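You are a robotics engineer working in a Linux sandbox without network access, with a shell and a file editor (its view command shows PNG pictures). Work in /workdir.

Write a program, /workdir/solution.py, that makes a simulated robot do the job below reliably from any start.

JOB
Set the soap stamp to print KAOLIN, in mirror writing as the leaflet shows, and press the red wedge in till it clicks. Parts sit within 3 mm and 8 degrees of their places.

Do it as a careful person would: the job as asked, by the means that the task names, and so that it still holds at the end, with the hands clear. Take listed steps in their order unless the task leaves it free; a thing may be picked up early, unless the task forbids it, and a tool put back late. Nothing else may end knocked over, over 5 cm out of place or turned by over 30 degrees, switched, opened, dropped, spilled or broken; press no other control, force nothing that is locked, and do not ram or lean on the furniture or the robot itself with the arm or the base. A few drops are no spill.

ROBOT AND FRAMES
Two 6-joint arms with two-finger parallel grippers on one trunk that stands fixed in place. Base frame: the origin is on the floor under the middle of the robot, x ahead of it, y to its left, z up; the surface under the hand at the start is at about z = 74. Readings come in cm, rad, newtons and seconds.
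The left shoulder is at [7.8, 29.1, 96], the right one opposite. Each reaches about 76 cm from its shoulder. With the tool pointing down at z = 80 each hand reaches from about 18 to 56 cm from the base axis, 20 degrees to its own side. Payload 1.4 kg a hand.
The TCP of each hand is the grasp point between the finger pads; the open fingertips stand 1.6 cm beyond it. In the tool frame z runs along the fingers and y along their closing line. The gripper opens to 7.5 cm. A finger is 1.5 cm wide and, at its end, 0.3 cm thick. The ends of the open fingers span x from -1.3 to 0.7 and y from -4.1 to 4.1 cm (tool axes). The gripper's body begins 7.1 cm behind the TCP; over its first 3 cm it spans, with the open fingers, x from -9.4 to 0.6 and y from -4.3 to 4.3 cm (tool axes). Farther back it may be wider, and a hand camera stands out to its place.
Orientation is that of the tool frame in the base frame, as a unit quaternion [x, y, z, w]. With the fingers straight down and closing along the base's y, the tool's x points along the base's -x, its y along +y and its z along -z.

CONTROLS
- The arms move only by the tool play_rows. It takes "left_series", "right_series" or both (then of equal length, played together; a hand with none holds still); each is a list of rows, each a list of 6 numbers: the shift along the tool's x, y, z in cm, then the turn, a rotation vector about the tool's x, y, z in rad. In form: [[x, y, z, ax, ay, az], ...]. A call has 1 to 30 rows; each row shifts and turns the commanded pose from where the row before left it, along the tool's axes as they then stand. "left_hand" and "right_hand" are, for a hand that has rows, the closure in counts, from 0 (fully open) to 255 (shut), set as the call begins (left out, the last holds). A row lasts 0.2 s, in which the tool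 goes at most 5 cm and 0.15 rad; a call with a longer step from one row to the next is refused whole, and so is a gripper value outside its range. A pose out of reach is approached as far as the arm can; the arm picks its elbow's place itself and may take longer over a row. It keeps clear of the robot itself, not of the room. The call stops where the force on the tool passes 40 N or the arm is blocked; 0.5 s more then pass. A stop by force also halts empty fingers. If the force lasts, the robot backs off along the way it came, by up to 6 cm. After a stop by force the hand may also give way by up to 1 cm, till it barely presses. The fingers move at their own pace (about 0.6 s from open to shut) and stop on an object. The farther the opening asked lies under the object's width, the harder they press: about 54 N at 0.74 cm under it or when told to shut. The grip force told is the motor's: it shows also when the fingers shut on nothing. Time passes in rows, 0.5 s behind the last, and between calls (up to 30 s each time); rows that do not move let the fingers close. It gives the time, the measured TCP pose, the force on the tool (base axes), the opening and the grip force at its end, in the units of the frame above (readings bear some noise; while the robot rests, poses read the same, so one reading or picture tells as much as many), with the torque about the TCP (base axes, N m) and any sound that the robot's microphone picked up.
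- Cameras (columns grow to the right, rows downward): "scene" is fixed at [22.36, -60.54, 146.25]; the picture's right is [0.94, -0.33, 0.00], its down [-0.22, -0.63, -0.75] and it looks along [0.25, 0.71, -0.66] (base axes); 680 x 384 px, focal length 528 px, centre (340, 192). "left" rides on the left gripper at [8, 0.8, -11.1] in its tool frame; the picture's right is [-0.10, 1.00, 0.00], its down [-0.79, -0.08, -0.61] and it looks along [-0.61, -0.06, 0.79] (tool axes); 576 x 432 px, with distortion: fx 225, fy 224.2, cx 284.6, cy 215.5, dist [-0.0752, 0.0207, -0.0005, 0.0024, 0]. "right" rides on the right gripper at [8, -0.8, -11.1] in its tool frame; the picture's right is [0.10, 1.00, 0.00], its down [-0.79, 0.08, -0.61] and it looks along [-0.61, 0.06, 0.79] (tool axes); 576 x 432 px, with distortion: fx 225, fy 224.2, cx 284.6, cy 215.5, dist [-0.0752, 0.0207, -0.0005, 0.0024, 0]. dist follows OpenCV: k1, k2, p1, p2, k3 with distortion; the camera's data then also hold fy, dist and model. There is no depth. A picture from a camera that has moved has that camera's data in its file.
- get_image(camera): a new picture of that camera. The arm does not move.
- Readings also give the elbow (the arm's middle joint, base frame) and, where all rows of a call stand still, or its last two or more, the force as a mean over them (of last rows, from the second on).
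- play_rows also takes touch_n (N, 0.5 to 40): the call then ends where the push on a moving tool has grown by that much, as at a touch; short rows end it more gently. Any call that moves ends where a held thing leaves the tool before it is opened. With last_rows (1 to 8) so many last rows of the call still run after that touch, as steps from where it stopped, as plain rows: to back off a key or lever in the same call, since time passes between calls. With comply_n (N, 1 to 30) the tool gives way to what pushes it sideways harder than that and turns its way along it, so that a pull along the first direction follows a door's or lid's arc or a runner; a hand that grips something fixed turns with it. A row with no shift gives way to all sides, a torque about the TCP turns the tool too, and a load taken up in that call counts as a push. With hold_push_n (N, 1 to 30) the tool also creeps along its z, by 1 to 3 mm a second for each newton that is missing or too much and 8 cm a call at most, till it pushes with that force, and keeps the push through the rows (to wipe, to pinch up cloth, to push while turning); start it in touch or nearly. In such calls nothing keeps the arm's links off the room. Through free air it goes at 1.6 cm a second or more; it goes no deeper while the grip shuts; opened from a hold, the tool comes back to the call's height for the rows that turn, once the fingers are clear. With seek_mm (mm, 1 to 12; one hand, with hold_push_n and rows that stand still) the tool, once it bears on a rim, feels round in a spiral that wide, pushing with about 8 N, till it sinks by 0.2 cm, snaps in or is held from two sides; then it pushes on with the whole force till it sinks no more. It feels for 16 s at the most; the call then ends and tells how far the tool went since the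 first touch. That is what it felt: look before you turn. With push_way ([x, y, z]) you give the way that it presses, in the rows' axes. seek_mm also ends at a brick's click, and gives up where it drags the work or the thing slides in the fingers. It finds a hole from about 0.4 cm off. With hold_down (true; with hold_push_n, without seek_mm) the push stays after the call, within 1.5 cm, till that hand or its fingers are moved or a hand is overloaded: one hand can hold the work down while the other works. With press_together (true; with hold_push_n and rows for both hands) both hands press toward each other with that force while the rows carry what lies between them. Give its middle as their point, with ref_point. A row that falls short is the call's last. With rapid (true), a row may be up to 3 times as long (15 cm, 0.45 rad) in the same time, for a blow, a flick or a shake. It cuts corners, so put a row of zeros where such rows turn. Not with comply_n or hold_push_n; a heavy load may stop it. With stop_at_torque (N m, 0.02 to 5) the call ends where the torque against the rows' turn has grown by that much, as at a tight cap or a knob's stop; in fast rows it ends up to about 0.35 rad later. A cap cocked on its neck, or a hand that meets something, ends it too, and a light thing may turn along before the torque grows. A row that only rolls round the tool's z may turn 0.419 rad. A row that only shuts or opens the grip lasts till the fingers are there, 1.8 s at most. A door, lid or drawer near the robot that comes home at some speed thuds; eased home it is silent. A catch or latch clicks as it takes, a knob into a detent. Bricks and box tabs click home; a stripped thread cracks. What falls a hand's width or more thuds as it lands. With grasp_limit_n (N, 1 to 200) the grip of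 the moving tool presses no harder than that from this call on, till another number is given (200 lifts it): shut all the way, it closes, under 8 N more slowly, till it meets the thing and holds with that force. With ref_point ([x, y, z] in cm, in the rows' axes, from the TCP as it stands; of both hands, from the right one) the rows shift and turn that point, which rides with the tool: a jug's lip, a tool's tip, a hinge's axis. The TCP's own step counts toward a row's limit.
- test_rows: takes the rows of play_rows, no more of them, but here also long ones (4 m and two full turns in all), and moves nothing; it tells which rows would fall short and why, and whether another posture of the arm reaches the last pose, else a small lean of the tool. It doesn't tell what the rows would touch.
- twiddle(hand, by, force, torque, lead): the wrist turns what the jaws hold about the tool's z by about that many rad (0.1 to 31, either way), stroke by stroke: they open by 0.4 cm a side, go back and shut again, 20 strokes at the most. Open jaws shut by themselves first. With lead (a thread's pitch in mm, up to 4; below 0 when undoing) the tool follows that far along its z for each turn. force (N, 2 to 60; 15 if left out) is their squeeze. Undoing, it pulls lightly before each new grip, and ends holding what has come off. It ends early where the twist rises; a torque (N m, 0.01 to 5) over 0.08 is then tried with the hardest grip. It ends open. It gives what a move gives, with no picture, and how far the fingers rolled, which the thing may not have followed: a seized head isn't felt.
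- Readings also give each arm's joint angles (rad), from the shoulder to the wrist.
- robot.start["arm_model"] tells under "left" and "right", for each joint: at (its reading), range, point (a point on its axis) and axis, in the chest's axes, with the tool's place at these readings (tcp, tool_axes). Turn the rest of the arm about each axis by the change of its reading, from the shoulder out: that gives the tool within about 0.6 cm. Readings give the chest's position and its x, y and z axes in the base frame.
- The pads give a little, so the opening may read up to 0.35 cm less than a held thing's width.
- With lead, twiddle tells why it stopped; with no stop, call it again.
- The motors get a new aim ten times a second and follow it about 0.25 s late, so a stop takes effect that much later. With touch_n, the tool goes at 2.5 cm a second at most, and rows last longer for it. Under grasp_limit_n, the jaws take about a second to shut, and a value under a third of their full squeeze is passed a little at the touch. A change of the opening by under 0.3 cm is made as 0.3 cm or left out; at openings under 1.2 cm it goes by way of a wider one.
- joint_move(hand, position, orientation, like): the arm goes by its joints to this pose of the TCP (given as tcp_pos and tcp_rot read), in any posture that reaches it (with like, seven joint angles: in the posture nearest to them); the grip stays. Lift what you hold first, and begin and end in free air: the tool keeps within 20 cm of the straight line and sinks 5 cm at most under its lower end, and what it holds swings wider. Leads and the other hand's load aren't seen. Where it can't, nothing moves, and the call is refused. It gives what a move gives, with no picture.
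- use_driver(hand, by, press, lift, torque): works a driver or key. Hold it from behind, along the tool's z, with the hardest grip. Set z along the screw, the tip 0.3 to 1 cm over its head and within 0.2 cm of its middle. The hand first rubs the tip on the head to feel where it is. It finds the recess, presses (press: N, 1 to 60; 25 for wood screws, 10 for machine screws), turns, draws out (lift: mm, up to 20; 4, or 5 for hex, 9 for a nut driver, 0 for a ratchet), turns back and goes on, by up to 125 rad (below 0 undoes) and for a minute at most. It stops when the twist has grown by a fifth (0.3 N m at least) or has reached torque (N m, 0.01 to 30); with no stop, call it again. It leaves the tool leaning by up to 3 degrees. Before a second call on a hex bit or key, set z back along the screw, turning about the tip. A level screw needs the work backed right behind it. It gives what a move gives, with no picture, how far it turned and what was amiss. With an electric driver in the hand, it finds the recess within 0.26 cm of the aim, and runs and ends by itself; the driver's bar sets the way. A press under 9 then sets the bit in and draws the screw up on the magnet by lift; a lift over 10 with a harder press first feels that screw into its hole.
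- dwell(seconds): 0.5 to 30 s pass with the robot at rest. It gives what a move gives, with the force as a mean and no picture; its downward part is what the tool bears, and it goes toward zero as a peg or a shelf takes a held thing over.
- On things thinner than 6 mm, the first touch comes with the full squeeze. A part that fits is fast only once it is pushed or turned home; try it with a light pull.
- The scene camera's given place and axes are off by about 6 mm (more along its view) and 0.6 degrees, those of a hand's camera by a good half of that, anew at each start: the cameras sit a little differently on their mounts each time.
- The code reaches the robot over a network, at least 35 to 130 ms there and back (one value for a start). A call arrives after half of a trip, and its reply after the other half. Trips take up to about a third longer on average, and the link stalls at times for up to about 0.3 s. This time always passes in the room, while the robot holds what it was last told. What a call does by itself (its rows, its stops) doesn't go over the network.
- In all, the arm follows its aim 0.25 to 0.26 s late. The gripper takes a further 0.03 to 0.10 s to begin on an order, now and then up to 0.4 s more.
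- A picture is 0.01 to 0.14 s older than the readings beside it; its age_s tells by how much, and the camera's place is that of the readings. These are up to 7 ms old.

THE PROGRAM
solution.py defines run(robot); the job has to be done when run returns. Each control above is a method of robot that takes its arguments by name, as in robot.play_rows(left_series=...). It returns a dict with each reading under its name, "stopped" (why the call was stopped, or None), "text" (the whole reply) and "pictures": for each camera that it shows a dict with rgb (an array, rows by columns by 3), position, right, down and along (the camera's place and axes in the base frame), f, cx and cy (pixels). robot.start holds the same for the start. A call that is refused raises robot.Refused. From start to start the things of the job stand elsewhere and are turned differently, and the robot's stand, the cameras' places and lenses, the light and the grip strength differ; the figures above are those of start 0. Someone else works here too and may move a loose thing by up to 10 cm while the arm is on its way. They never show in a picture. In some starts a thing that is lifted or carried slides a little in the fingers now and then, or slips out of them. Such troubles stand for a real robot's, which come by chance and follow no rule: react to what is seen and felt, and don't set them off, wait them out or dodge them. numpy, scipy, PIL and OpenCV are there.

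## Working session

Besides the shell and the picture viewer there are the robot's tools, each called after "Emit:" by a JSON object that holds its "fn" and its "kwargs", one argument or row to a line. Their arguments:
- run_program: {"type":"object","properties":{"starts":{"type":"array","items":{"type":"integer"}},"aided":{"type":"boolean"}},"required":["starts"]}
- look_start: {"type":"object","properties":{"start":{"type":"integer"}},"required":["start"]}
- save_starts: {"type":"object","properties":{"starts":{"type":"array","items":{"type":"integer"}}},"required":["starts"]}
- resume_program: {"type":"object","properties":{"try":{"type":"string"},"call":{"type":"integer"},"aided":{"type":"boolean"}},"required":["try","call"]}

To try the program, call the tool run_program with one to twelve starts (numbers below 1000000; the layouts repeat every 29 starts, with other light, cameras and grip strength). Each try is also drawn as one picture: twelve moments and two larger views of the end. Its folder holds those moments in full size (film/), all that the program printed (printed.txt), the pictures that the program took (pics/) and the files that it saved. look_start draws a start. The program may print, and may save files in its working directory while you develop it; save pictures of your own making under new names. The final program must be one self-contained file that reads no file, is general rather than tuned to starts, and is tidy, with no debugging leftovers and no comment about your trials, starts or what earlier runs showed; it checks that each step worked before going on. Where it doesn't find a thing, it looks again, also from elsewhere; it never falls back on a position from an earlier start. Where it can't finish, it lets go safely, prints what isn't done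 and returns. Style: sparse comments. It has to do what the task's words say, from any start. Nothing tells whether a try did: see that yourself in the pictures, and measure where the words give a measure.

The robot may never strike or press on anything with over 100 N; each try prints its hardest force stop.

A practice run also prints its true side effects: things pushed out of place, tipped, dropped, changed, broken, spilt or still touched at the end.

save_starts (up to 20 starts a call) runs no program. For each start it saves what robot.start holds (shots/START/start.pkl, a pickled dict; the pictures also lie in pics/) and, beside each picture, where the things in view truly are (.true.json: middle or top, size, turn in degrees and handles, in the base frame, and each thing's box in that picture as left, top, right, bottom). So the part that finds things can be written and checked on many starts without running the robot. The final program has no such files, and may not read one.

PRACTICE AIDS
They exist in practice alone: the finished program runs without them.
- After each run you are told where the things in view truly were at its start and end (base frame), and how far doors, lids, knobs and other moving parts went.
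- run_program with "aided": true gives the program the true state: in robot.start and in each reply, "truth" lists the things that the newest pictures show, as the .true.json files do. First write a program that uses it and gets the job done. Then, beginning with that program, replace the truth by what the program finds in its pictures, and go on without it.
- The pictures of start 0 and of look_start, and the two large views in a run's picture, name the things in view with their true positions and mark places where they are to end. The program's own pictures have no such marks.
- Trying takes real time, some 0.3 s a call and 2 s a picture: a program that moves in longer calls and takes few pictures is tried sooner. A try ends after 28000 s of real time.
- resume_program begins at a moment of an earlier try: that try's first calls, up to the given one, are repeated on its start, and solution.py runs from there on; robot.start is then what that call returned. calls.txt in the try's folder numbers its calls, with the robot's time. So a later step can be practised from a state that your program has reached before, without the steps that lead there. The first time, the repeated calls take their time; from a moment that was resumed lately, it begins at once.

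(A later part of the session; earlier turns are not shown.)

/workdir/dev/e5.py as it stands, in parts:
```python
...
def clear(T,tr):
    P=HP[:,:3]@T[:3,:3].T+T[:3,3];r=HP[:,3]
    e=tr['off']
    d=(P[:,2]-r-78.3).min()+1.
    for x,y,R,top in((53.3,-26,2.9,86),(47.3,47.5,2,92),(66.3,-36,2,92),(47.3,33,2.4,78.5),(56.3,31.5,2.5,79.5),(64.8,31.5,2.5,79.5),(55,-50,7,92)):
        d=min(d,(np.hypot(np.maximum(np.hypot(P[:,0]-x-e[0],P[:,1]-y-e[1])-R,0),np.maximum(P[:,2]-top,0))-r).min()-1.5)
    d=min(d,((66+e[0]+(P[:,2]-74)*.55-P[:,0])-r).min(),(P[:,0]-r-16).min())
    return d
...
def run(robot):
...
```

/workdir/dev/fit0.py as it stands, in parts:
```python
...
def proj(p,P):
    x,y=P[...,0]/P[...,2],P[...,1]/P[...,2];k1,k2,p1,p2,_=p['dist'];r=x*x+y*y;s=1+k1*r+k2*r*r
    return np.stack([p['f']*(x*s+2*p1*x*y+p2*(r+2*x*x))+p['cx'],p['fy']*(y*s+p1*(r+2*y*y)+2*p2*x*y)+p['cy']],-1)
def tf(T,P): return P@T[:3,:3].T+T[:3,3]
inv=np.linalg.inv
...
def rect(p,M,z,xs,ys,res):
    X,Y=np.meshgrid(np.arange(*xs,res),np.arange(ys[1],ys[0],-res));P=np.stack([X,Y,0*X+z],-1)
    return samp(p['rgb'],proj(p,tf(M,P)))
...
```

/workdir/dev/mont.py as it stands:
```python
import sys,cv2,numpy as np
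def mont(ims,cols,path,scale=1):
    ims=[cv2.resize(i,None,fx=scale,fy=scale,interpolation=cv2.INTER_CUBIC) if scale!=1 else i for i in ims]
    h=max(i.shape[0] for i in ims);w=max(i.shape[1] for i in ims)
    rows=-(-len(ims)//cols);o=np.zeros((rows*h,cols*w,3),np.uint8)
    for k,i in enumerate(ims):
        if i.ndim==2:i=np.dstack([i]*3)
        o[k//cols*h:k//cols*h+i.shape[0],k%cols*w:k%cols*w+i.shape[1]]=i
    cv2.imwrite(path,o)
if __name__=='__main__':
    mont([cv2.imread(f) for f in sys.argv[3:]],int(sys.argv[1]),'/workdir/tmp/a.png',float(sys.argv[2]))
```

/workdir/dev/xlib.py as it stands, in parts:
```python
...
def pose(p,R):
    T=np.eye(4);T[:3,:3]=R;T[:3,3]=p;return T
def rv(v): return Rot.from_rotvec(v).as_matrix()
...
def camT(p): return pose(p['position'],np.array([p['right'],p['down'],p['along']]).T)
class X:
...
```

Emit:
{"fn": "run_program", "kwargs": {
  "starts": [1,4,7,9,20,26],
  "aided": true
}}

```text
start 1: the program ran to its end; ended at 10 s after 6 calls; force stops 0; side effects: none; picture: runs/008_start1/film.png
truly, at the start (base frame, cm): stamp holder middle [32.2, 3.4, 75.8], turned 71.0 degrees; letter n block middle [61.9, -6.2, 75.2], turned 10.0 degrees; letter i block middle [57.3, 0.2, 75.2], turned -6.0 degrees; letter l block middle [48.5, -2.9, 75.2], turned 158.0 degrees; letter o block middle [51.3, -9.2, 75.2], turned 54.0 degrees; letter a block middle [53.5, 3.2, 75.2], turned 22.0 degrees; letter k block middle [45.0, 1.5, 75.2], turned 8.0 degrees; lock wedge middle [41.2, 24.7, 75.0], turned -41.0 degrees; letter t block middle [43.3, 10.0, 75.2], turned -90.0 degrees; battery pack middle [47.3, 28.0, 76.2], turned -90.0 degrees; letter e block middle [49.8, -13.0, 75.2], turned -90.0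 degrees; mould tube middle [53.3, -31.0, 80.0], turned -90.0 degrees; kaolin dose jar middle [56.3, 26.5, 76.7], turned -90.0 degrees; clamp knob middle [47.3, 35.5, 75.0], turned -90.0 degrees; stand post middle [47.3, 42.5, 82.8], turned -90.0 degrees; silicone end plug middle [47.8, -40.0, 75.0], turned -90.0 degrees
truly, at the end (base frame, cm): stamp holder middle [32.2, 3.4, 75.8], turned 71.0 degrees; letter n block middle [61.9, -6.2, 75.2], turned 10.0 degrees; letter i block middle [57.3, 0.2, 75.2], turned -6.0 degrees; letter l block middle [48.5, -2.9, 75.2], turned 158.0 degrees; letter o block middle [51.3, -9.2, 75.2], turned 54.0 degrees; letter a block middle [53.5, 3.2, 75.2], turned 22.0 degrees; letter k block middle [45.0, 1.5, 75.2], turned 8.0 degrees; lock wedge middle [41.2, 24.7, 75.0], turned -41.0 degrees; stand post middle [47.3, 42.5, 82.8], turned -90.0 degrees; clamp knob middle [47.3, 35.5, 75.0], turned -90.0 degrees; battery pack middle [47.3, 28.0, 76.2], turned -90.0 degrees; silicone end plug middle [47.8, -40.0, 75.0], turned -90.0 degrees; mould tube middle [53.3, -31.0, 80.0], turned -90.0 degrees; holder arm middle [55.3, 38.3, 74.7], turned -180.0 degrees; kaolin dose jar middle [56.3, 26.5, 76.7], turned -90.0 degrees; flower screen middle [56.8, -40.0, 75.1], turned -90.0 degrees
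left t 2.8 err [-0.09 -0.17  0.14] dq [-10.  19. -20.  24. -15. -38.] F [0.8, 0.7, 1.0] w 3.15 None
right t 5.4 err [-0.27  0.11  0.05] dq [ 4.  9. -9. 19. 14. 36.] F [1.3, -1.3, 0.9] w 3.11 None
2

start 4: the program ran to its end; ended at 10 s after 6 calls; force stops 0; side effects: none; picture: runs/008_start4/film.png
truly, at the start (base frame, cm): stamp holder middle [51.2, 7.1, 75.8], turned -12.0 degrees; letter n block middle [40.6, 3.9, 75.2], turned -123.0 degrees; letter i block middle [48.6, -8.9, 75.2], turned -39.0 degrees; letter l block middle [63.4, 0.7, 75.2], turned 5.0 degrees; letter o block middle [43.0, -0.8, 75.2], turned 142.0 degrees; letter a block middle [37.5, 16.6, 75.2], turned -42.0 degrees; letter k block middle [35.1, -7.1, 75.2], turned -160.0 degrees; lock wedge middle [55.0, 15.2, 75.0], turned 115.0 degrees; letter e block middle [54.8, -8.0, 75.2], turned -90.0 degrees; letter t block middle [48.3, 15.0, 75.2], turned -90.0 degrees; mould tube middle [58.3, -26.0, 80.0], turned -90.0 degrees; battery pack middle [52.3, 33.0, 76.2], turned -90.0 degrees; silicone end plug middle [52.8, -35.0, 75.0], turned -90.0 degrees; clamp knob middle [52.3, 40.5, 75.0], turned -90.0 degrees; kaolin dose jar middle [61.3, 31.5, 76.7], turned -90.0 degrees; stand post middle [52.3, 47.5, 82.8], turned -90.0 degrees
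truly, at the end (base frame, cm): stamp holder middle [51.2, 7.1, 75.8], turned -12.0 degrees; letter n block middle [40.6, 3.9, 75.2], turned -123.0 degrees; letter i block middle [48.6, -8.9, 75.2], turned -39.0 degrees; letter l block middle [63.4, 0.7, 75.2], turned 5.0 degrees; letter o block middle [43.0, -0.8, 75.2], turned 142.0 degrees; letter a block middle [37.5, 16.6, 75.2], turned -42.0 degrees; letter k block middle [35.1, -7.1, 75.2], turned -160.0 degrees; lock wedge middle [55.0, 15.2, 75.0], turned 115.0 degrees; stand post middle [52.3, 47.5, 82.8], turned -90.0 degrees; battery pack middle [52.3, 33.0, 76.2], turned -90.0 degrees; clamp knob middle [52.3, 40.5, 75.0], turned -90.0 degrees; silicone end plug middle [52.8, -35.0, 75.0], turned -90.0 degrees; mould tube middle [58.3, -26.0, 80.0], turned -90.0 degrees; letter t block middle [48.3, 15.0, 75.2], turned -90.0 degrees; kaolin dose jar middle [61.3, 31.5, 76.7], turned -90.0 degrees; holder arm middle [60.3, 43.3, 74.7], turned 180.0 degrees
left t 2.4 err [-0.27 -0.24  0.02] dq [-10.  10.  -9.  21. -14. -40.] F [1.1, 0.8, 1.3] w 3.05 None
right t 5.5 err [-0.07  0.1   0.14] dq [  8.   9. -13.  16.  12.  20.] F [0.6, -0.3, 1.2] w 3.13 None
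2

start 7: the program ran to its end; ended at 10 s after 6 calls; force stops 0; side effects: none; picture: runs/008_start7/film.png
truly, at the start (base frame, cm): stamp holder middle [48.4, 8.3, 75.8], turned -179.0 degrees; letter n block middle [40.9, -0.7, 75.2], turned 120.0 degrees; letter i block middle [33.3, -4.9, 75.2], turned -93.0 degrees; letter l block middle [53.8, -5.5, 75.2], turned -79.0 degrees; letter o block middle [61.5, 18.0, 75.2], turned 105.0 degrees; letter a block middle [49.1, 21.3, 75.2], turned -122.0 degrees; letter k block middle [36.8, 0.7, 75.2], turned -165.0 degrees; lock wedge middle [42.3, 25.1, 75.0], turned -16.0 degrees; letter t block middle [43.3, 20.0, 75.2], turned -90.0 degrees; letter e block middle [49.8, -3.0, 75.2], turned -90.0 degrees; mould tube middle [53.3, -21.0, 80.0], turned -90.0 degrees; battery pack middle [47.3, 38.0, 76.2], turned -90.0 degrees; silicone end plug middle [47.8, -30.0, 75.0], turned -90.0 degrees; kaolin dose jar middle [56.3, 36.5, 76.7], turned -90.0 degrees; clamp knob middle [47.3, 45.5, 75.0], turned -90.0 degrees; stand post middle [47.3, 52.5, 82.8], turned -90.0 degrees
truly, at the end (base frame, cm): stamp holder middle [48.4, 8.3, 75.8], turned -179.0 degrees; letter n block middle [40.9, -0.7, 75.2], turned 120.0 degrees; letter i block middle [33.3, -4.9, 75.2], turned -93.0 degrees; letter l block middle [53.8, -5.5, 75.2], turned -79.0 degrees; letter o block middle [61.5, 18.0, 75.2], turned 105.0 degrees; letter a block middle [49.1, 21.3, 75.2], turned -122.0 degrees; letter k block middle [36.8, 0.7, 75.2], turned -165.0 degrees; lock wedge middle [42.3, 25.1, 75.0], turned -16.0 degrees; battery pack middle [47.3, 38.0, 76.2], turned -90.0 degrees; stand post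 middle [47.3, 52.5, 82.8], turned -90.0 degrees; clamp knob middle [47.3, 45.5, 75.0], turned -90.0 degrees; silicone end plug middle [47.8, -30.0, 75.0], turned -90.0 degrees; letter t block middle [43.3, 20.0, 75.2], turned -90.0 degrees; mould tube middle [53.3, -21.0, 80.0], turned -90.0 degrees; kaolin dose jar middle [56.3, 36.5, 76.7], turned -90.0 degrees; column mould base middle [54.8, -45.0, 82.5], turned -90.0 degrees
left t 2.1 err [-0.16 -0.02  0.16] dq [ -3.  14. -16.  23. -10. -17.] F [2.1, 0.0, 0.9] w 3.1 None
right t 5.7 err [-0.07  0.19  0.16] dq [ 13.  16. -18.  21.  15.  40.] F [0.4, -0.9, 0.0] w 3.06 None
2

start 9: the program ran to its end; ended at 9 s after 6 calls; force stops 0; side effects: none; picture: runs/008_start9/film.png
truly, at the start (base frame, cm): stamp holder middle [43.5, 5.7, 75.8], turned -97.0 degrees; letter n block middle [49.3, 15.3, 75.2], turned 141.0 degrees; letter i block middle [62.9, 8.8, 75.2], turned -124.0 degrees; letter l block middle [52.6, 3.1, 75.2], turned -25.0 degrees; letter o block middle [54.4, 23.8, 75.2], turned 134.0 degrees; letter a block middle [49.1, 19.1, 75.2], turned -177.0 degrees; letter k block middle [46.3, -5.5, 75.2], turned 9.0 degrees; lock wedge middle [33.8, 3.1, 75.0], turned -47.0 degrees; letter t block middle [43.3, 20.0, 75.2], turned -90.0 degrees; letter e block middle [49.8, -3.0, 75.2], turned -90.0 degrees; mould tube middle [53.3, -21.0, 80.0], turned -90.0 degrees; battery pack middle [47.3, 38.0, 76.2], turned -90.0 degrees; silicone end plug middle [47.8, -30.0, 75.0], turned -90.0 degrees; kaolin dose jar middle [56.3, 36.5, 76.7], turned -90.0 degrees; clamp knob middle [47.3, 45.5, 75.0], turned -90.0 degrees; stand post middle [47.3, 52.5, 82.8], turned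 -90.0 degrees
truly, at the end (base frame, cm): stamp holder middle [43.5, 5.7, 75.8], turned -97.0 degrees; letter n block middle [49.3, 15.3, 75.2], turned 141.0 degrees; letter i block middle [62.9, 8.8, 75.2], turned -124.0 degrees; letter l block middle [52.6, 3.1, 75.2], turned -25.0 degrees; letter o block middle [54.4, 23.8, 75.2], turned 134.0 degrees; letter a block middle [49.1, 19.1, 75.2], turned -177.0 degrees; letter k block middle [46.3, -5.5, 75.2], turned 9.0 degrees; lock wedge middle [33.8, 3.1, 75.0], turned -47.0 degrees; battery pack middle [47.3, 38.0, 76.2], turned -90.0 degrees; stand post middle [47.3, 52.5, 82.8], turned -90.0 degrees; clamp knob middle [47.3, 45.5, 75.0], turned -90.0 degrees; silicone end plug middle [47.8, -30.0, 75.0], turned -90.0 degrees; letter t block middle [43.3, 20.0, 75.2], turned -90.0 degrees; kaolin dose jar middle [56.3, 36.5, 76.7], turned -90.0 degrees; mould tube middle [53.3, -21.0, 80.0], turned -90.0 degrees; column mould base middle [54.8, -45.0, 82.5], turned -90.0 degrees
left t 1.8 err [-0.21 -0.1   0.22] dq [-10.  19. -23.  31. -21. -38.] F [0.5, 1.0, 0.2] w 3.05 None
right t 5.3 err [-0.07  0.18  0.2 ] dq [ 13.  16. -20.  23.  17.  40.] F [0.9, -0.7, 0.6] w 3.14 None
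2

start 20: the program ran to its end; ended at 10 s after 6 calls; force stops 0; side effects: none; picture: runs/008_start20/film.png
truly, at the start (base frame, cm): stamp holder middle [30.2, 18.4, 75.8], turned 112.0 degrees; letter n block middle [32.8, 5.8, 75.2], turned -85.0 degrees; letter i block middle [61.3, 9.7, 75.2], turned -33.0 degrees; letter l block middle [62.1, 28.1, 75.2], turned -16.0 degrees; letter o block middle [35.9, -0.2, 75.2], turned 170.0 degrees; letter a block middle [44.4, -4.4, 75.2], turned -136.0 degrees; letter k block middle [30.0, -11.8, 75.2], turned 85.0 degrees; lock wedge middle [54.5, 8.6, 75.0], turned -130.0 degrees; letter t block middle [43.3, 20.0, 75.2], turned -90.0 degrees; battery pack middle [47.3, 38.0, 76.2], turned -90.0 degrees; letter e block middle [49.8, -3.0, 75.2], turned -90.0 degrees; kaolin dose jar middle [56.3, 36.5, 76.7], turned -90.0 degrees; mould tube middle [53.3, -21.0, 80.0], turned -90.0 degrees; clamp knob middle [47.3, 45.5, 75.0], turned -90.0 degrees; stand post middle [47.3, 52.5, 82.8], turned -90.0 degrees; silicone end plug middle [47.8, -30.0, 75.0], turned -90.0 degrees
truly, at the end (base frame, cm): stamp holder middle [30.2, 18.4, 75.8], turned 112.0 degrees; letter n block middle [32.8, 5.8, 75.2], turned -85.0 degrees; letter i block middle [61.3, 9.7, 75.2], turned -33.0 degrees; letter l block middle [62.1, 28.1, 75.2], turned -16.0 degrees; letter o block middle [35.9, -0.2, 75.2], turned 170.0 degrees; letter a block middle [44.4, -4.4, 75.2], turned -136.0 degrees; letter k block middle [30.0, -11.8, 75.2], turned 85.0 degrees; lock wedge middle [54.5, 8.6, 75.0], turned -130.0 degrees; battery pack middle [47.3, 38.0, 76.2], turned -90.0 degrees; stand post middle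 [47.3, 52.5, 82.8], turned -90.0 degrees; clamp knob middle [47.3, 45.5, 75.0], turned -90.0 degrees; silicone end plug middle [47.8, -30.0, 75.0], turned -90.0 degrees; letter t block middle [43.3, 20.0, 75.2], turned -90.0 degrees; mould tube middle [53.3, -21.0, 80.0], turned -90.0 degrees; kaolin dose jar middle [56.3, 36.5, 76.7], turned -90.0 degrees; column mould base middle [54.8, -45.0, 82.5], turned -90.0 degrees
left t 2.0 err [-0.06 -0.04  0.14] dq [-10.  16. -16.  18. -19. -33.] F [1.2, -0.1, 1.5] w 3.05 None
right t 5.8 err [ 0.05  0.1  -0.28] dq [11. 19. -4.  2. 17. 34.] F [1.3, -0.3, 0.9] w 3.05 None
2

start 26: the program ran to its end; ended at 8 s after 6 calls; force stops 0; side effects: none; picture: runs/008_start26/film.png
truly, at the start (base frame, cm): stamp holder middle [55.4, 17.4, 75.8], turned 157.0 degrees; letter n block middle [47.8, 3.0, 75.2], turned -160.0 degrees; letter i block middle [55.1, -12.3, 75.2], turned -96.0 degrees; letter l block middle [45.0, 14.4, 75.2], turned -120.0 degrees; letter o block middle [41.3, 9.6, 75.2], turned 25.0 degrees; letter a block middle [34.9, -0.3, 75.2], turned -98.0 degrees; letter k block middle [51.7, -8.6, 75.2], turned -180.0 degrees; lock wedge middle [45.3, -6.2, 75.0], turned -35.0 degrees; letter t block middle [43.3, 20.0, 75.2], turned -90.0 degrees; silicone end plug middle [47.8, -30.0, 75.0], turned -90.0 degrees; column mould base middle [54.8, -45.0, 82.5], turned -90.0 degrees; letter e block middle [49.8, -3.0, 75.2], turned -90.0 degrees; mould tube middle [53.3, -21.0, 80.0], turned -90.0 degrees; flower screen middle [56.8, -30.0, 75.1], turned -90.0 degrees; battery pack middle [47.3, 38.0, 76.2], turned -90.0 degrees; pull rod middle [66.3, -31.0, 83.0], turned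 -90.0 degrees
truly, at the end (base frame, cm): stamp holder middle [55.4, 17.4, 75.8], turned 157.0 degrees; letter n block middle [47.8, 3.0, 75.2], turned -160.0 degrees; letter i block middle [55.1, -12.3, 75.2], turned -96.0 degrees; letter l block middle [45.0, 14.4, 75.2], turned -120.0 degrees; letter o block middle [41.3, 9.6, 75.2], turned 25.0 degrees; letter a block middle [34.9, -0.3, 75.2], turned -98.0 degrees; letter k block middle [51.7, -8.6, 75.2], turned -180.0 degrees; lock wedge middle [45.3, -6.2, 75.0], turned -35.0 degrees; battery pack middle [47.3, 38.0, 76.2], turned -90.0 degrees; stand post middle [47.3, 52.5, 82.8], turned -90.0 degrees; clamp knob middle [47.3, 45.5, 75.0], turned -90.0 degrees; silicone end plug middle [47.8, -30.0, 75.0], turned -90.0 degrees; letter t block middle [43.3, 20.0, 75.2], turned -90.0 degrees; mould tube middle [53.3, -21.0, 80.0], turned -90.0 degrees; kaolin dose jar middle [56.3, 36.5, 76.7], turned -90.0 degrees; column mould base middle [54.8, -45.0, 82.5], turned -90.0 degrees
left t 2.9 err [-0.15 -0.14  0.25] dq [-10.  23. -27.  35. -17. -36.] F [1.6, 0.6, 0.9] w 3.08 None
right t 4.3 err [-0.24 -0.35  0.11] dq [ -4.   9. -11.  18.  15. -16.] F [0.4, -0.4, 0.7] w 3.08 None
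2
```

```bash
cd /workdir; sed -i 's/(P\[:,0\]-r-16).min())/np.maximum(P[:,0]-r-15,P[:,2]-r-94).min())/' dev/e5.py; cat dev/xlib.py dev/e5.py > solution.py; cat > tmp/dry.py <<'EOF'
exec(open('solution.py').read())
import json
class R:
    start=pickle.load(open('shots/4/start.pkl','rb'))
    start['truth']=json.load(open('shots/4/pics/000_scene.true.json'))['things']+json.load(open('shots/4/pics/000_right.true.json'))['things']
    def play_rows(s,**k):return s.start
    def get_image(s,camera):return s.start
X.save=lambda s:print([l['tag'][:8] for l in s.log])
run(R())
EOF
python3 tmp/dry.py | tail -2
```

```text
['park', 'survey', 'survey', 'survey', 'survey', 'survey', 'letter n', 'letter i', 'letter o', 'letter a', 'letter k', 'lock wed', 'letter e', 'letter t', 'stamp ho', 'stamp ho', 'stamp ho', 'stamp ho', 'stamp ho', 'park', 'survey', 'survey', 'survey', 'survey', 'survey', 'letter n', 'letter i', 'letter o', 'letter a', 'letter k', 'letter e', 'letter t', 'stamp ho', 'stamp ho', 'stamp ho', 'stamp ho', 'stamp ho']
37
```

Emit:
{"fn": "run_program", "kwargs": {
  "starts": [1,4,7,20],
  "aided": true
}}

```text
start 1: the program ran to its end; ended at 227 s after 89 calls; force stops 0; side effects: none; picture: runs/009_start1/film.png
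truly, at the start (base frame, cm): stamp holder middle [32.2, 3.4, 75.8], turned 71.0 degrees; letter n block middle [61.9, -6.2, 75.2], turned 10.0 degrees; letter i block middle [57.3, 0.2, 75.2], turned -6.0 degrees; letter l block middle [48.5, -2.9, 75.2], turned 158.0 degrees; letter o block middle [51.3, -9.2, 75.2], turned 54.0 degrees; letter a block middle [53.5, 3.2, 75.2], turned 22.0 degrees; letter k block middle [45.0, 1.5, 75.2], turned 8.0 degrees; lock wedge middle [41.2, 24.7, 75.0], turned -41.0 degrees; letter t block middle [43.3, 10.0, 75.2], turned -90.0 degrees; battery pack middle [47.3, 28.0, 76.2], turned -90.0 degrees; letter e block middle [49.8, -13.0, 75.2], turned -90.0 degrees; mould tube middle [53.3, -31.0, 80.0], turned -90.0 degrees; kaolin dose jar middle [56.3, 26.5, 76.7], turned -90.0 degrees; clamp knob middle [47.3, 35.5, 75.0], turned -90.0 degrees; stand post middle [47.3, 42.5, 82.8], turned -90.0 degrees; silicone end plug middle [47.8, -40.0, 75.0], turned -90.0 degrees
truly, at the end (base frame, cm): stamp holder middle [32.2, 3.4, 75.8], turned 71.0 degrees; letter n block middle [61.9, -6.2, 75.2], turned 10.0 degrees; letter i block middle [57.3, 0.2, 75.2], turned -6.0 degrees; letter l block middle [48.5, -2.9, 75.2], turned 158.0 degrees; letter o block middle [51.3, -9.2, 75.2], turned 54.0 degrees; letter a block middle [53.5, 3.2, 75.2], turned 22.0 degrees; letter k block middle [45.0, 1.5, 75.2], turned 8.0 degrees; stand post middle [47.3, 42.5, 82.8], turned -90.0 degrees; silicone end plug middle [47.8, -40.0, 75.0], turned -90.0 degrees; battery pack middle [47.3, 28.0, 76.2], turned -90.0 degrees; mould tube middle [53.3, -31.0, 80.0], turned -90.0 degrees; holder arm middle [55.3, 38.3, 74.7], turned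 -180.0 degrees; flower screen middle [56.8, -40.0, 75.1], turned -90.0 degrees; kaolin dose jar middle [56.3, 26.5, 76.7], turned -90.0 degrees; letter t block middle [43.3, 10.0, 75.2], turned -90.0 degrees; column mould base middle [54.8, -55.0, 82.5], turned -90.0 degrees
left t 2.8 err [-0.13 -0.2   0.13] dq [-13.  16. -16.  23. -19. -41.] F [0.7, 0.6, 1.0] w 3.15 None
right t 5.4 err [-0.26  0.11  0.09] dq [  8.  12. -13.  21.  17.  38.] F [1.4, -1.3, 1.0] w 3.11 None
38

start 4: the program ran to its end; ended at 217 s after 84 calls; force stops 0; side effects: none; picture: runs/009_start4/film.png
truly, at the start (base frame, cm): stamp holder middle [51.2, 7.1, 75.8], turned -12.0 degrees; letter n block middle [40.6, 3.9, 75.2], turned -123.0 degrees; letter i block middle [48.6, -8.9, 75.2], turned -39.0 degrees; letter l block middle [63.4, 0.7, 75.2], turned 5.0 degrees; letter o block middle [43.0, -0.8, 75.2], turned 142.0 degrees; letter a block middle [37.5, 16.6, 75.2], turned -42.0 degrees; letter k block middle [35.1, -7.1, 75.2], turned -160.0 degrees; lock wedge middle [55.0, 15.2, 75.0], turned 115.0 degrees; letter e block middle [54.8, -8.0, 75.2], turned -90.0 degrees; letter t block middle [48.3, 15.0, 75.2], turned -90.0 degrees; mould tube middle [58.3, -26.0, 80.0], turned -90.0 degrees; battery pack middle [52.3, 33.0, 76.2], turned -90.0 degrees; silicone end plug middle [52.8, -35.0, 75.0], turned -90.0 degrees; clamp knob middle [52.3, 40.5, 75.0], turned -90.0 degrees; kaolin dose jar middle [61.3, 31.5, 76.7], turned -90.0 degrees; stand post middle [52.3, 47.5, 82.8], turned -90.0 degrees
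truly, at the end (base frame, cm): stamp holder middle [51.2, 7.1, 75.8], turned -12.0 degrees; letter n block middle [40.6, 3.9, 75.2], turned -123.0 degrees; letter i block middle [48.6, -8.9, 75.2], turned -39.0 degrees; letter l block middle [63.4, 0.7, 75.2], turned 5.0 degrees; letter o block middle [43.0, -0.8, 75.2], turned 142.0 degrees; letter a block middle [37.5, 16.6, 75.2], turned -42.0 degrees; letter k block middle [35.1, -7.1, 75.2], turned -160.0 degrees; lock wedge middle [55.0, 15.2, 75.0], turned 115.0 degrees; stand post middle [52.3, 47.5, 82.8], turned -90.0 degrees; battery pack middle [52.3, 33.0, 76.2], turned -90.0 degrees; clamp knob middle [52.3, 40.5, 75.0], turned -90.0 degrees; silicone end plug middle [52.8, -35.0, 75.0], turned -90.0 degrees; mould tube middle [58.3, -26.0, 80.0], turned -90.0 degrees; letter t block middle [48.3, 15.0, 75.2], turned -90.0 degrees; kaolin dose jar middle [61.3, 31.5, 76.7], turned -90.0 degrees; holder arm middle [60.3, 43.3, 74.7], turned 180.0 degrees
left t 2.4 err [-0.22 -0.23  0.05] dq [-11.  14. -13.  23. -15. -38.] F [1.2, 0.7, 1.3] w 3.05 None
right t 5.6 err [0.01 0.08 0.13] dq [  8.  12. -14.  14.  10.  20.] F [0.7, -0.3, 1.3] w 3.13 None
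37

start 7: the program ran to its end; ended at 198 s after 81 calls; force stops 0; side effects: none; picture: runs/009_start7/film.png
truly, at the start (base frame, cm): stamp holder middle [48.4, 8.3, 75.8], turned -179.0 degrees; letter n block middle [40.9, -0.7, 75.2], turned 120.0 degrees; letter i block middle [33.3, -4.9, 75.2], turned -93.0 degrees; letter l block middle [53.8, -5.5, 75.2], turned -79.0 degrees; letter o block middle [61.5, 18.0, 75.2], turned 105.0 degrees; letter a block middle [49.1, 21.3, 75.2], turned -122.0 degrees; letter k block middle [36.8, 0.7, 75.2], turned -165.0 degrees; lock wedge middle [42.3, 25.1, 75.0], turned -16.0 degrees; letter t block middle [43.3, 20.0, 75.2], turned -90.0 degrees; letter e block middle [49.8, -3.0, 75.2], turned -90.0 degrees; mould tube middle [53.3, -21.0, 80.0], turned -90.0 degrees; battery pack middle [47.3, 38.0, 76.2], turned -90.0 degrees; silicone end plug middle [47.8, -30.0, 75.0], turned -90.0 degrees; kaolin dose jar middle [56.3, 36.5, 76.7], turned -90.0 degrees; clamp knob middle [47.3, 45.5, 75.0], turned -90.0 degrees; stand post middle [47.3, 52.5, 82.8], turned -90.0 degrees
truly, at the end (base frame, cm): stamp holder middle [48.4, 8.3, 75.8], turned -179.0 degrees; letter n block middle [40.9, -0.7, 75.2], turned 120.0 degrees; letter i block middle [33.3, -4.9, 75.2], turned -93.0 degrees; letter l block middle [53.8, -5.5, 75.2], turned -79.0 degrees; letter o block middle [61.5, 18.0, 75.2], turned 105.0 degrees; letter a block middle [49.1, 21.3, 75.2], turned -122.0 degrees; letter k block middle [36.8, 0.7, 75.2], turned -165.0 degrees; lock wedge middle [42.3, 25.1, 75.0], turned -16.0 degrees; battery pack middle [47.3, 38.0, 76.2], turned -90.0 degrees; stand post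 middle [47.3, 52.5, 82.8], turned -90.0 degrees; clamp knob middle [47.3, 45.5, 75.0], turned -90.0 degrees; silicone end plug middle [47.8, -30.0, 75.0], turned -90.0 degrees; letter t block middle [43.3, 20.0, 75.2], turned -90.0 degrees; mould tube middle [53.3, -21.0, 80.0], turned -90.0 degrees; kaolin dose jar middle [56.3, 36.5, 76.7], turned -90.0 degrees; column mould base middle [54.8, -45.0, 82.5], turned -90.0 degrees
left t 2.1 err [-0.16 -0.02  0.16] dq [ -3.  14. -16.  23. -10. -17.] F [2.1, 0.0, 0.9] w 3.1 None
right t 5.7 err [-0.07  0.19  0.16] dq [ 13.  16. -18.  21.  15.  40.] F [0.4, -0.9, 0.0] w 3.06 None
38

start 20: the program ran to its end; ended at 217 s after 86 calls; force stops 0; side effects: none; picture: runs/009_start20/film.png
truly, at the start (base frame, cm): stamp holder middle [30.2, 18.4, 75.8], turned 112.0 degrees; letter n block middle [32.8, 5.8, 75.2], turned -85.0 degrees; letter i block middle [61.3, 9.7, 75.2], turned -33.0 degrees; letter l block middle [62.1, 28.1, 75.2], turned -16.0 degrees; letter o block middle [35.9, -0.2, 75.2], turned 170.0 degrees; letter a block middle [44.4, -4.4, 75.2], turned -136.0 degrees; letter k block middle [30.0, -11.8, 75.2], turned 85.0 degrees; lock wedge middle [54.5, 8.6, 75.0], turned -130.0 degrees; letter t block middle [43.3, 20.0, 75.2], turned -90.0 degrees; battery pack middle [47.3, 38.0, 76.2], turned -90.0 degrees; letter e block middle [49.8, -3.0, 75.2], turned -90.0 degrees; kaolin dose jar middle [56.3, 36.5, 76.7], turned -90.0 degrees; mould tube middle [53.3, -21.0, 80.0], turned -90.0 degrees; clamp knob middle [47.3, 45.5, 75.0], turned -90.0 degrees; stand post middle [47.3, 52.5, 82.8], turned -90.0 degrees; silicone end plug middle [47.8, -30.0, 75.0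], turned -90.0 degrees
truly, at the end (base frame, cm): stamp holder middle [30.2, 18.4, 75.8], turned 112.0 degrees; letter n block middle [32.8, 5.8, 75.2], turned -85.0 degrees; letter i block middle [61.3, 9.7, 75.2], turned -33.0 degrees; letter l block middle [62.1, 28.1, 75.2], turned -16.0 degrees; letter o block middle [35.9, -0.2, 75.2], turned 170.0 degrees; letter a block middle [44.4, -4.4, 75.2], turned -136.0 degrees; letter k block middle [30.0, -11.8, 75.2], turned 85.0 degrees; lock wedge middle [59.1, 3.1, 75.0], turned -130.0 degrees; battery pack middle [47.3, 38.0, 76.2], turned -90.0 degrees; silicone end plug middle [47.8, -30.0, 75.0], turned -90.0 degrees; letter t block middle [43.3, 20.0, 75.2], turned -90.0 degrees; mould tube middle [53.3, -21.0, 80.0], turned -90.0 degrees; kaolin dose jar middle [56.3, 36.5, 76.7], turned -90.0 degrees; column mould base middle [54.8, -45.0, 82.5], turned -90.0 degrees; holder arm middle [55.3, 48.3, 74.7], turned 180.0 degrees; flower screen middle [56.8, -30.0, 75.1], turned -90.0 degrees
left t 2.0 err [-0.06 -0.04  0.14] dq [-10.  16. -16.  18. -19. -33.] F [1.2, -0.1, 1.5] w 3.05 None
right t 5.8 err [ 0.05  0.1  -0.28] dq [11. 19. -4.  2. 17. 34.] F [1.3, -0.3, 0.9] w 3.05 None
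38
```

```bash
cd /workdir; cat > dev/gl0.py <<'EOF'
from fit0 import *
import glob
best={}
for f in ['runs/005_start0']+sorted(glob.glob('runs/009_*')):
    for l in pickle.load(open(f+'/log.pkl','rb'))['pics']:
        p=l['pic']
        if l['cam']=='scene':continue
        for t in l['truth']:
            if 'letter' not in t['name']:continue
            B=pose([*t['centre'][:2],74],rv([0,0,np.radians(t['yaw'])]));M=inv(camT(p))@B
            uv=proj(p,tf(M,np.array([[0,0,2.3],[1,0,2.3],[0,1,2.3]])))
            if not(25<uv[0,1]<160 and 30<uv[0,0]<540) or M[2,3]<0:continue
            s=np.linalg.svd(uv[1:]-uv[0])[1][1]
            best.setdefault(t['name'],[]).append((s,p,M))
o=[]
for k in range(2):
  for n in sorted(best):
    s,p,M=sorted(best[n],key=lambda a:-a[0])[k]
    a=rect(p,M,2.3,(-3,3),(-3,3),.05).astype(float)
    m=(a.mean(2)<62)&(a[...,0]<a[...,2]*1.6+8);m=cv2.morphologyEx(m.astype(np.uint8),cv2.MORPH_CLOSE,np.ones((15,15)))
    ys,xs=np.nonzero(m);cx,cy=(xs.mean()*.05-3,3-ys.mean()*.05) if len(xs) else (0,0)
    a=rect(p,M,2.3,(cx-1.1,cx+1.1),(cy-1.4,cy+1.4),.01)[...,::-1].copy();o.append(a);print(n,round(s,1),end='; ')
mont(o,8,'tmp/a.png')
EOF
python3 dev/gl0.py
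```

```text
letter a block 18.0; letter e block 16.2; letter i block 16.5; letter k block 18.8; letter l block 22.1; letter n block 17.8; letter o block 18.0; letter t block 18.9; letter a block 17.1; letter e block 16.2; letter i block 16.2; letter k block 18.4; letter l block 13.5; letter n block 16.2; letter o block 14.4; letter t block 13.7; 
```

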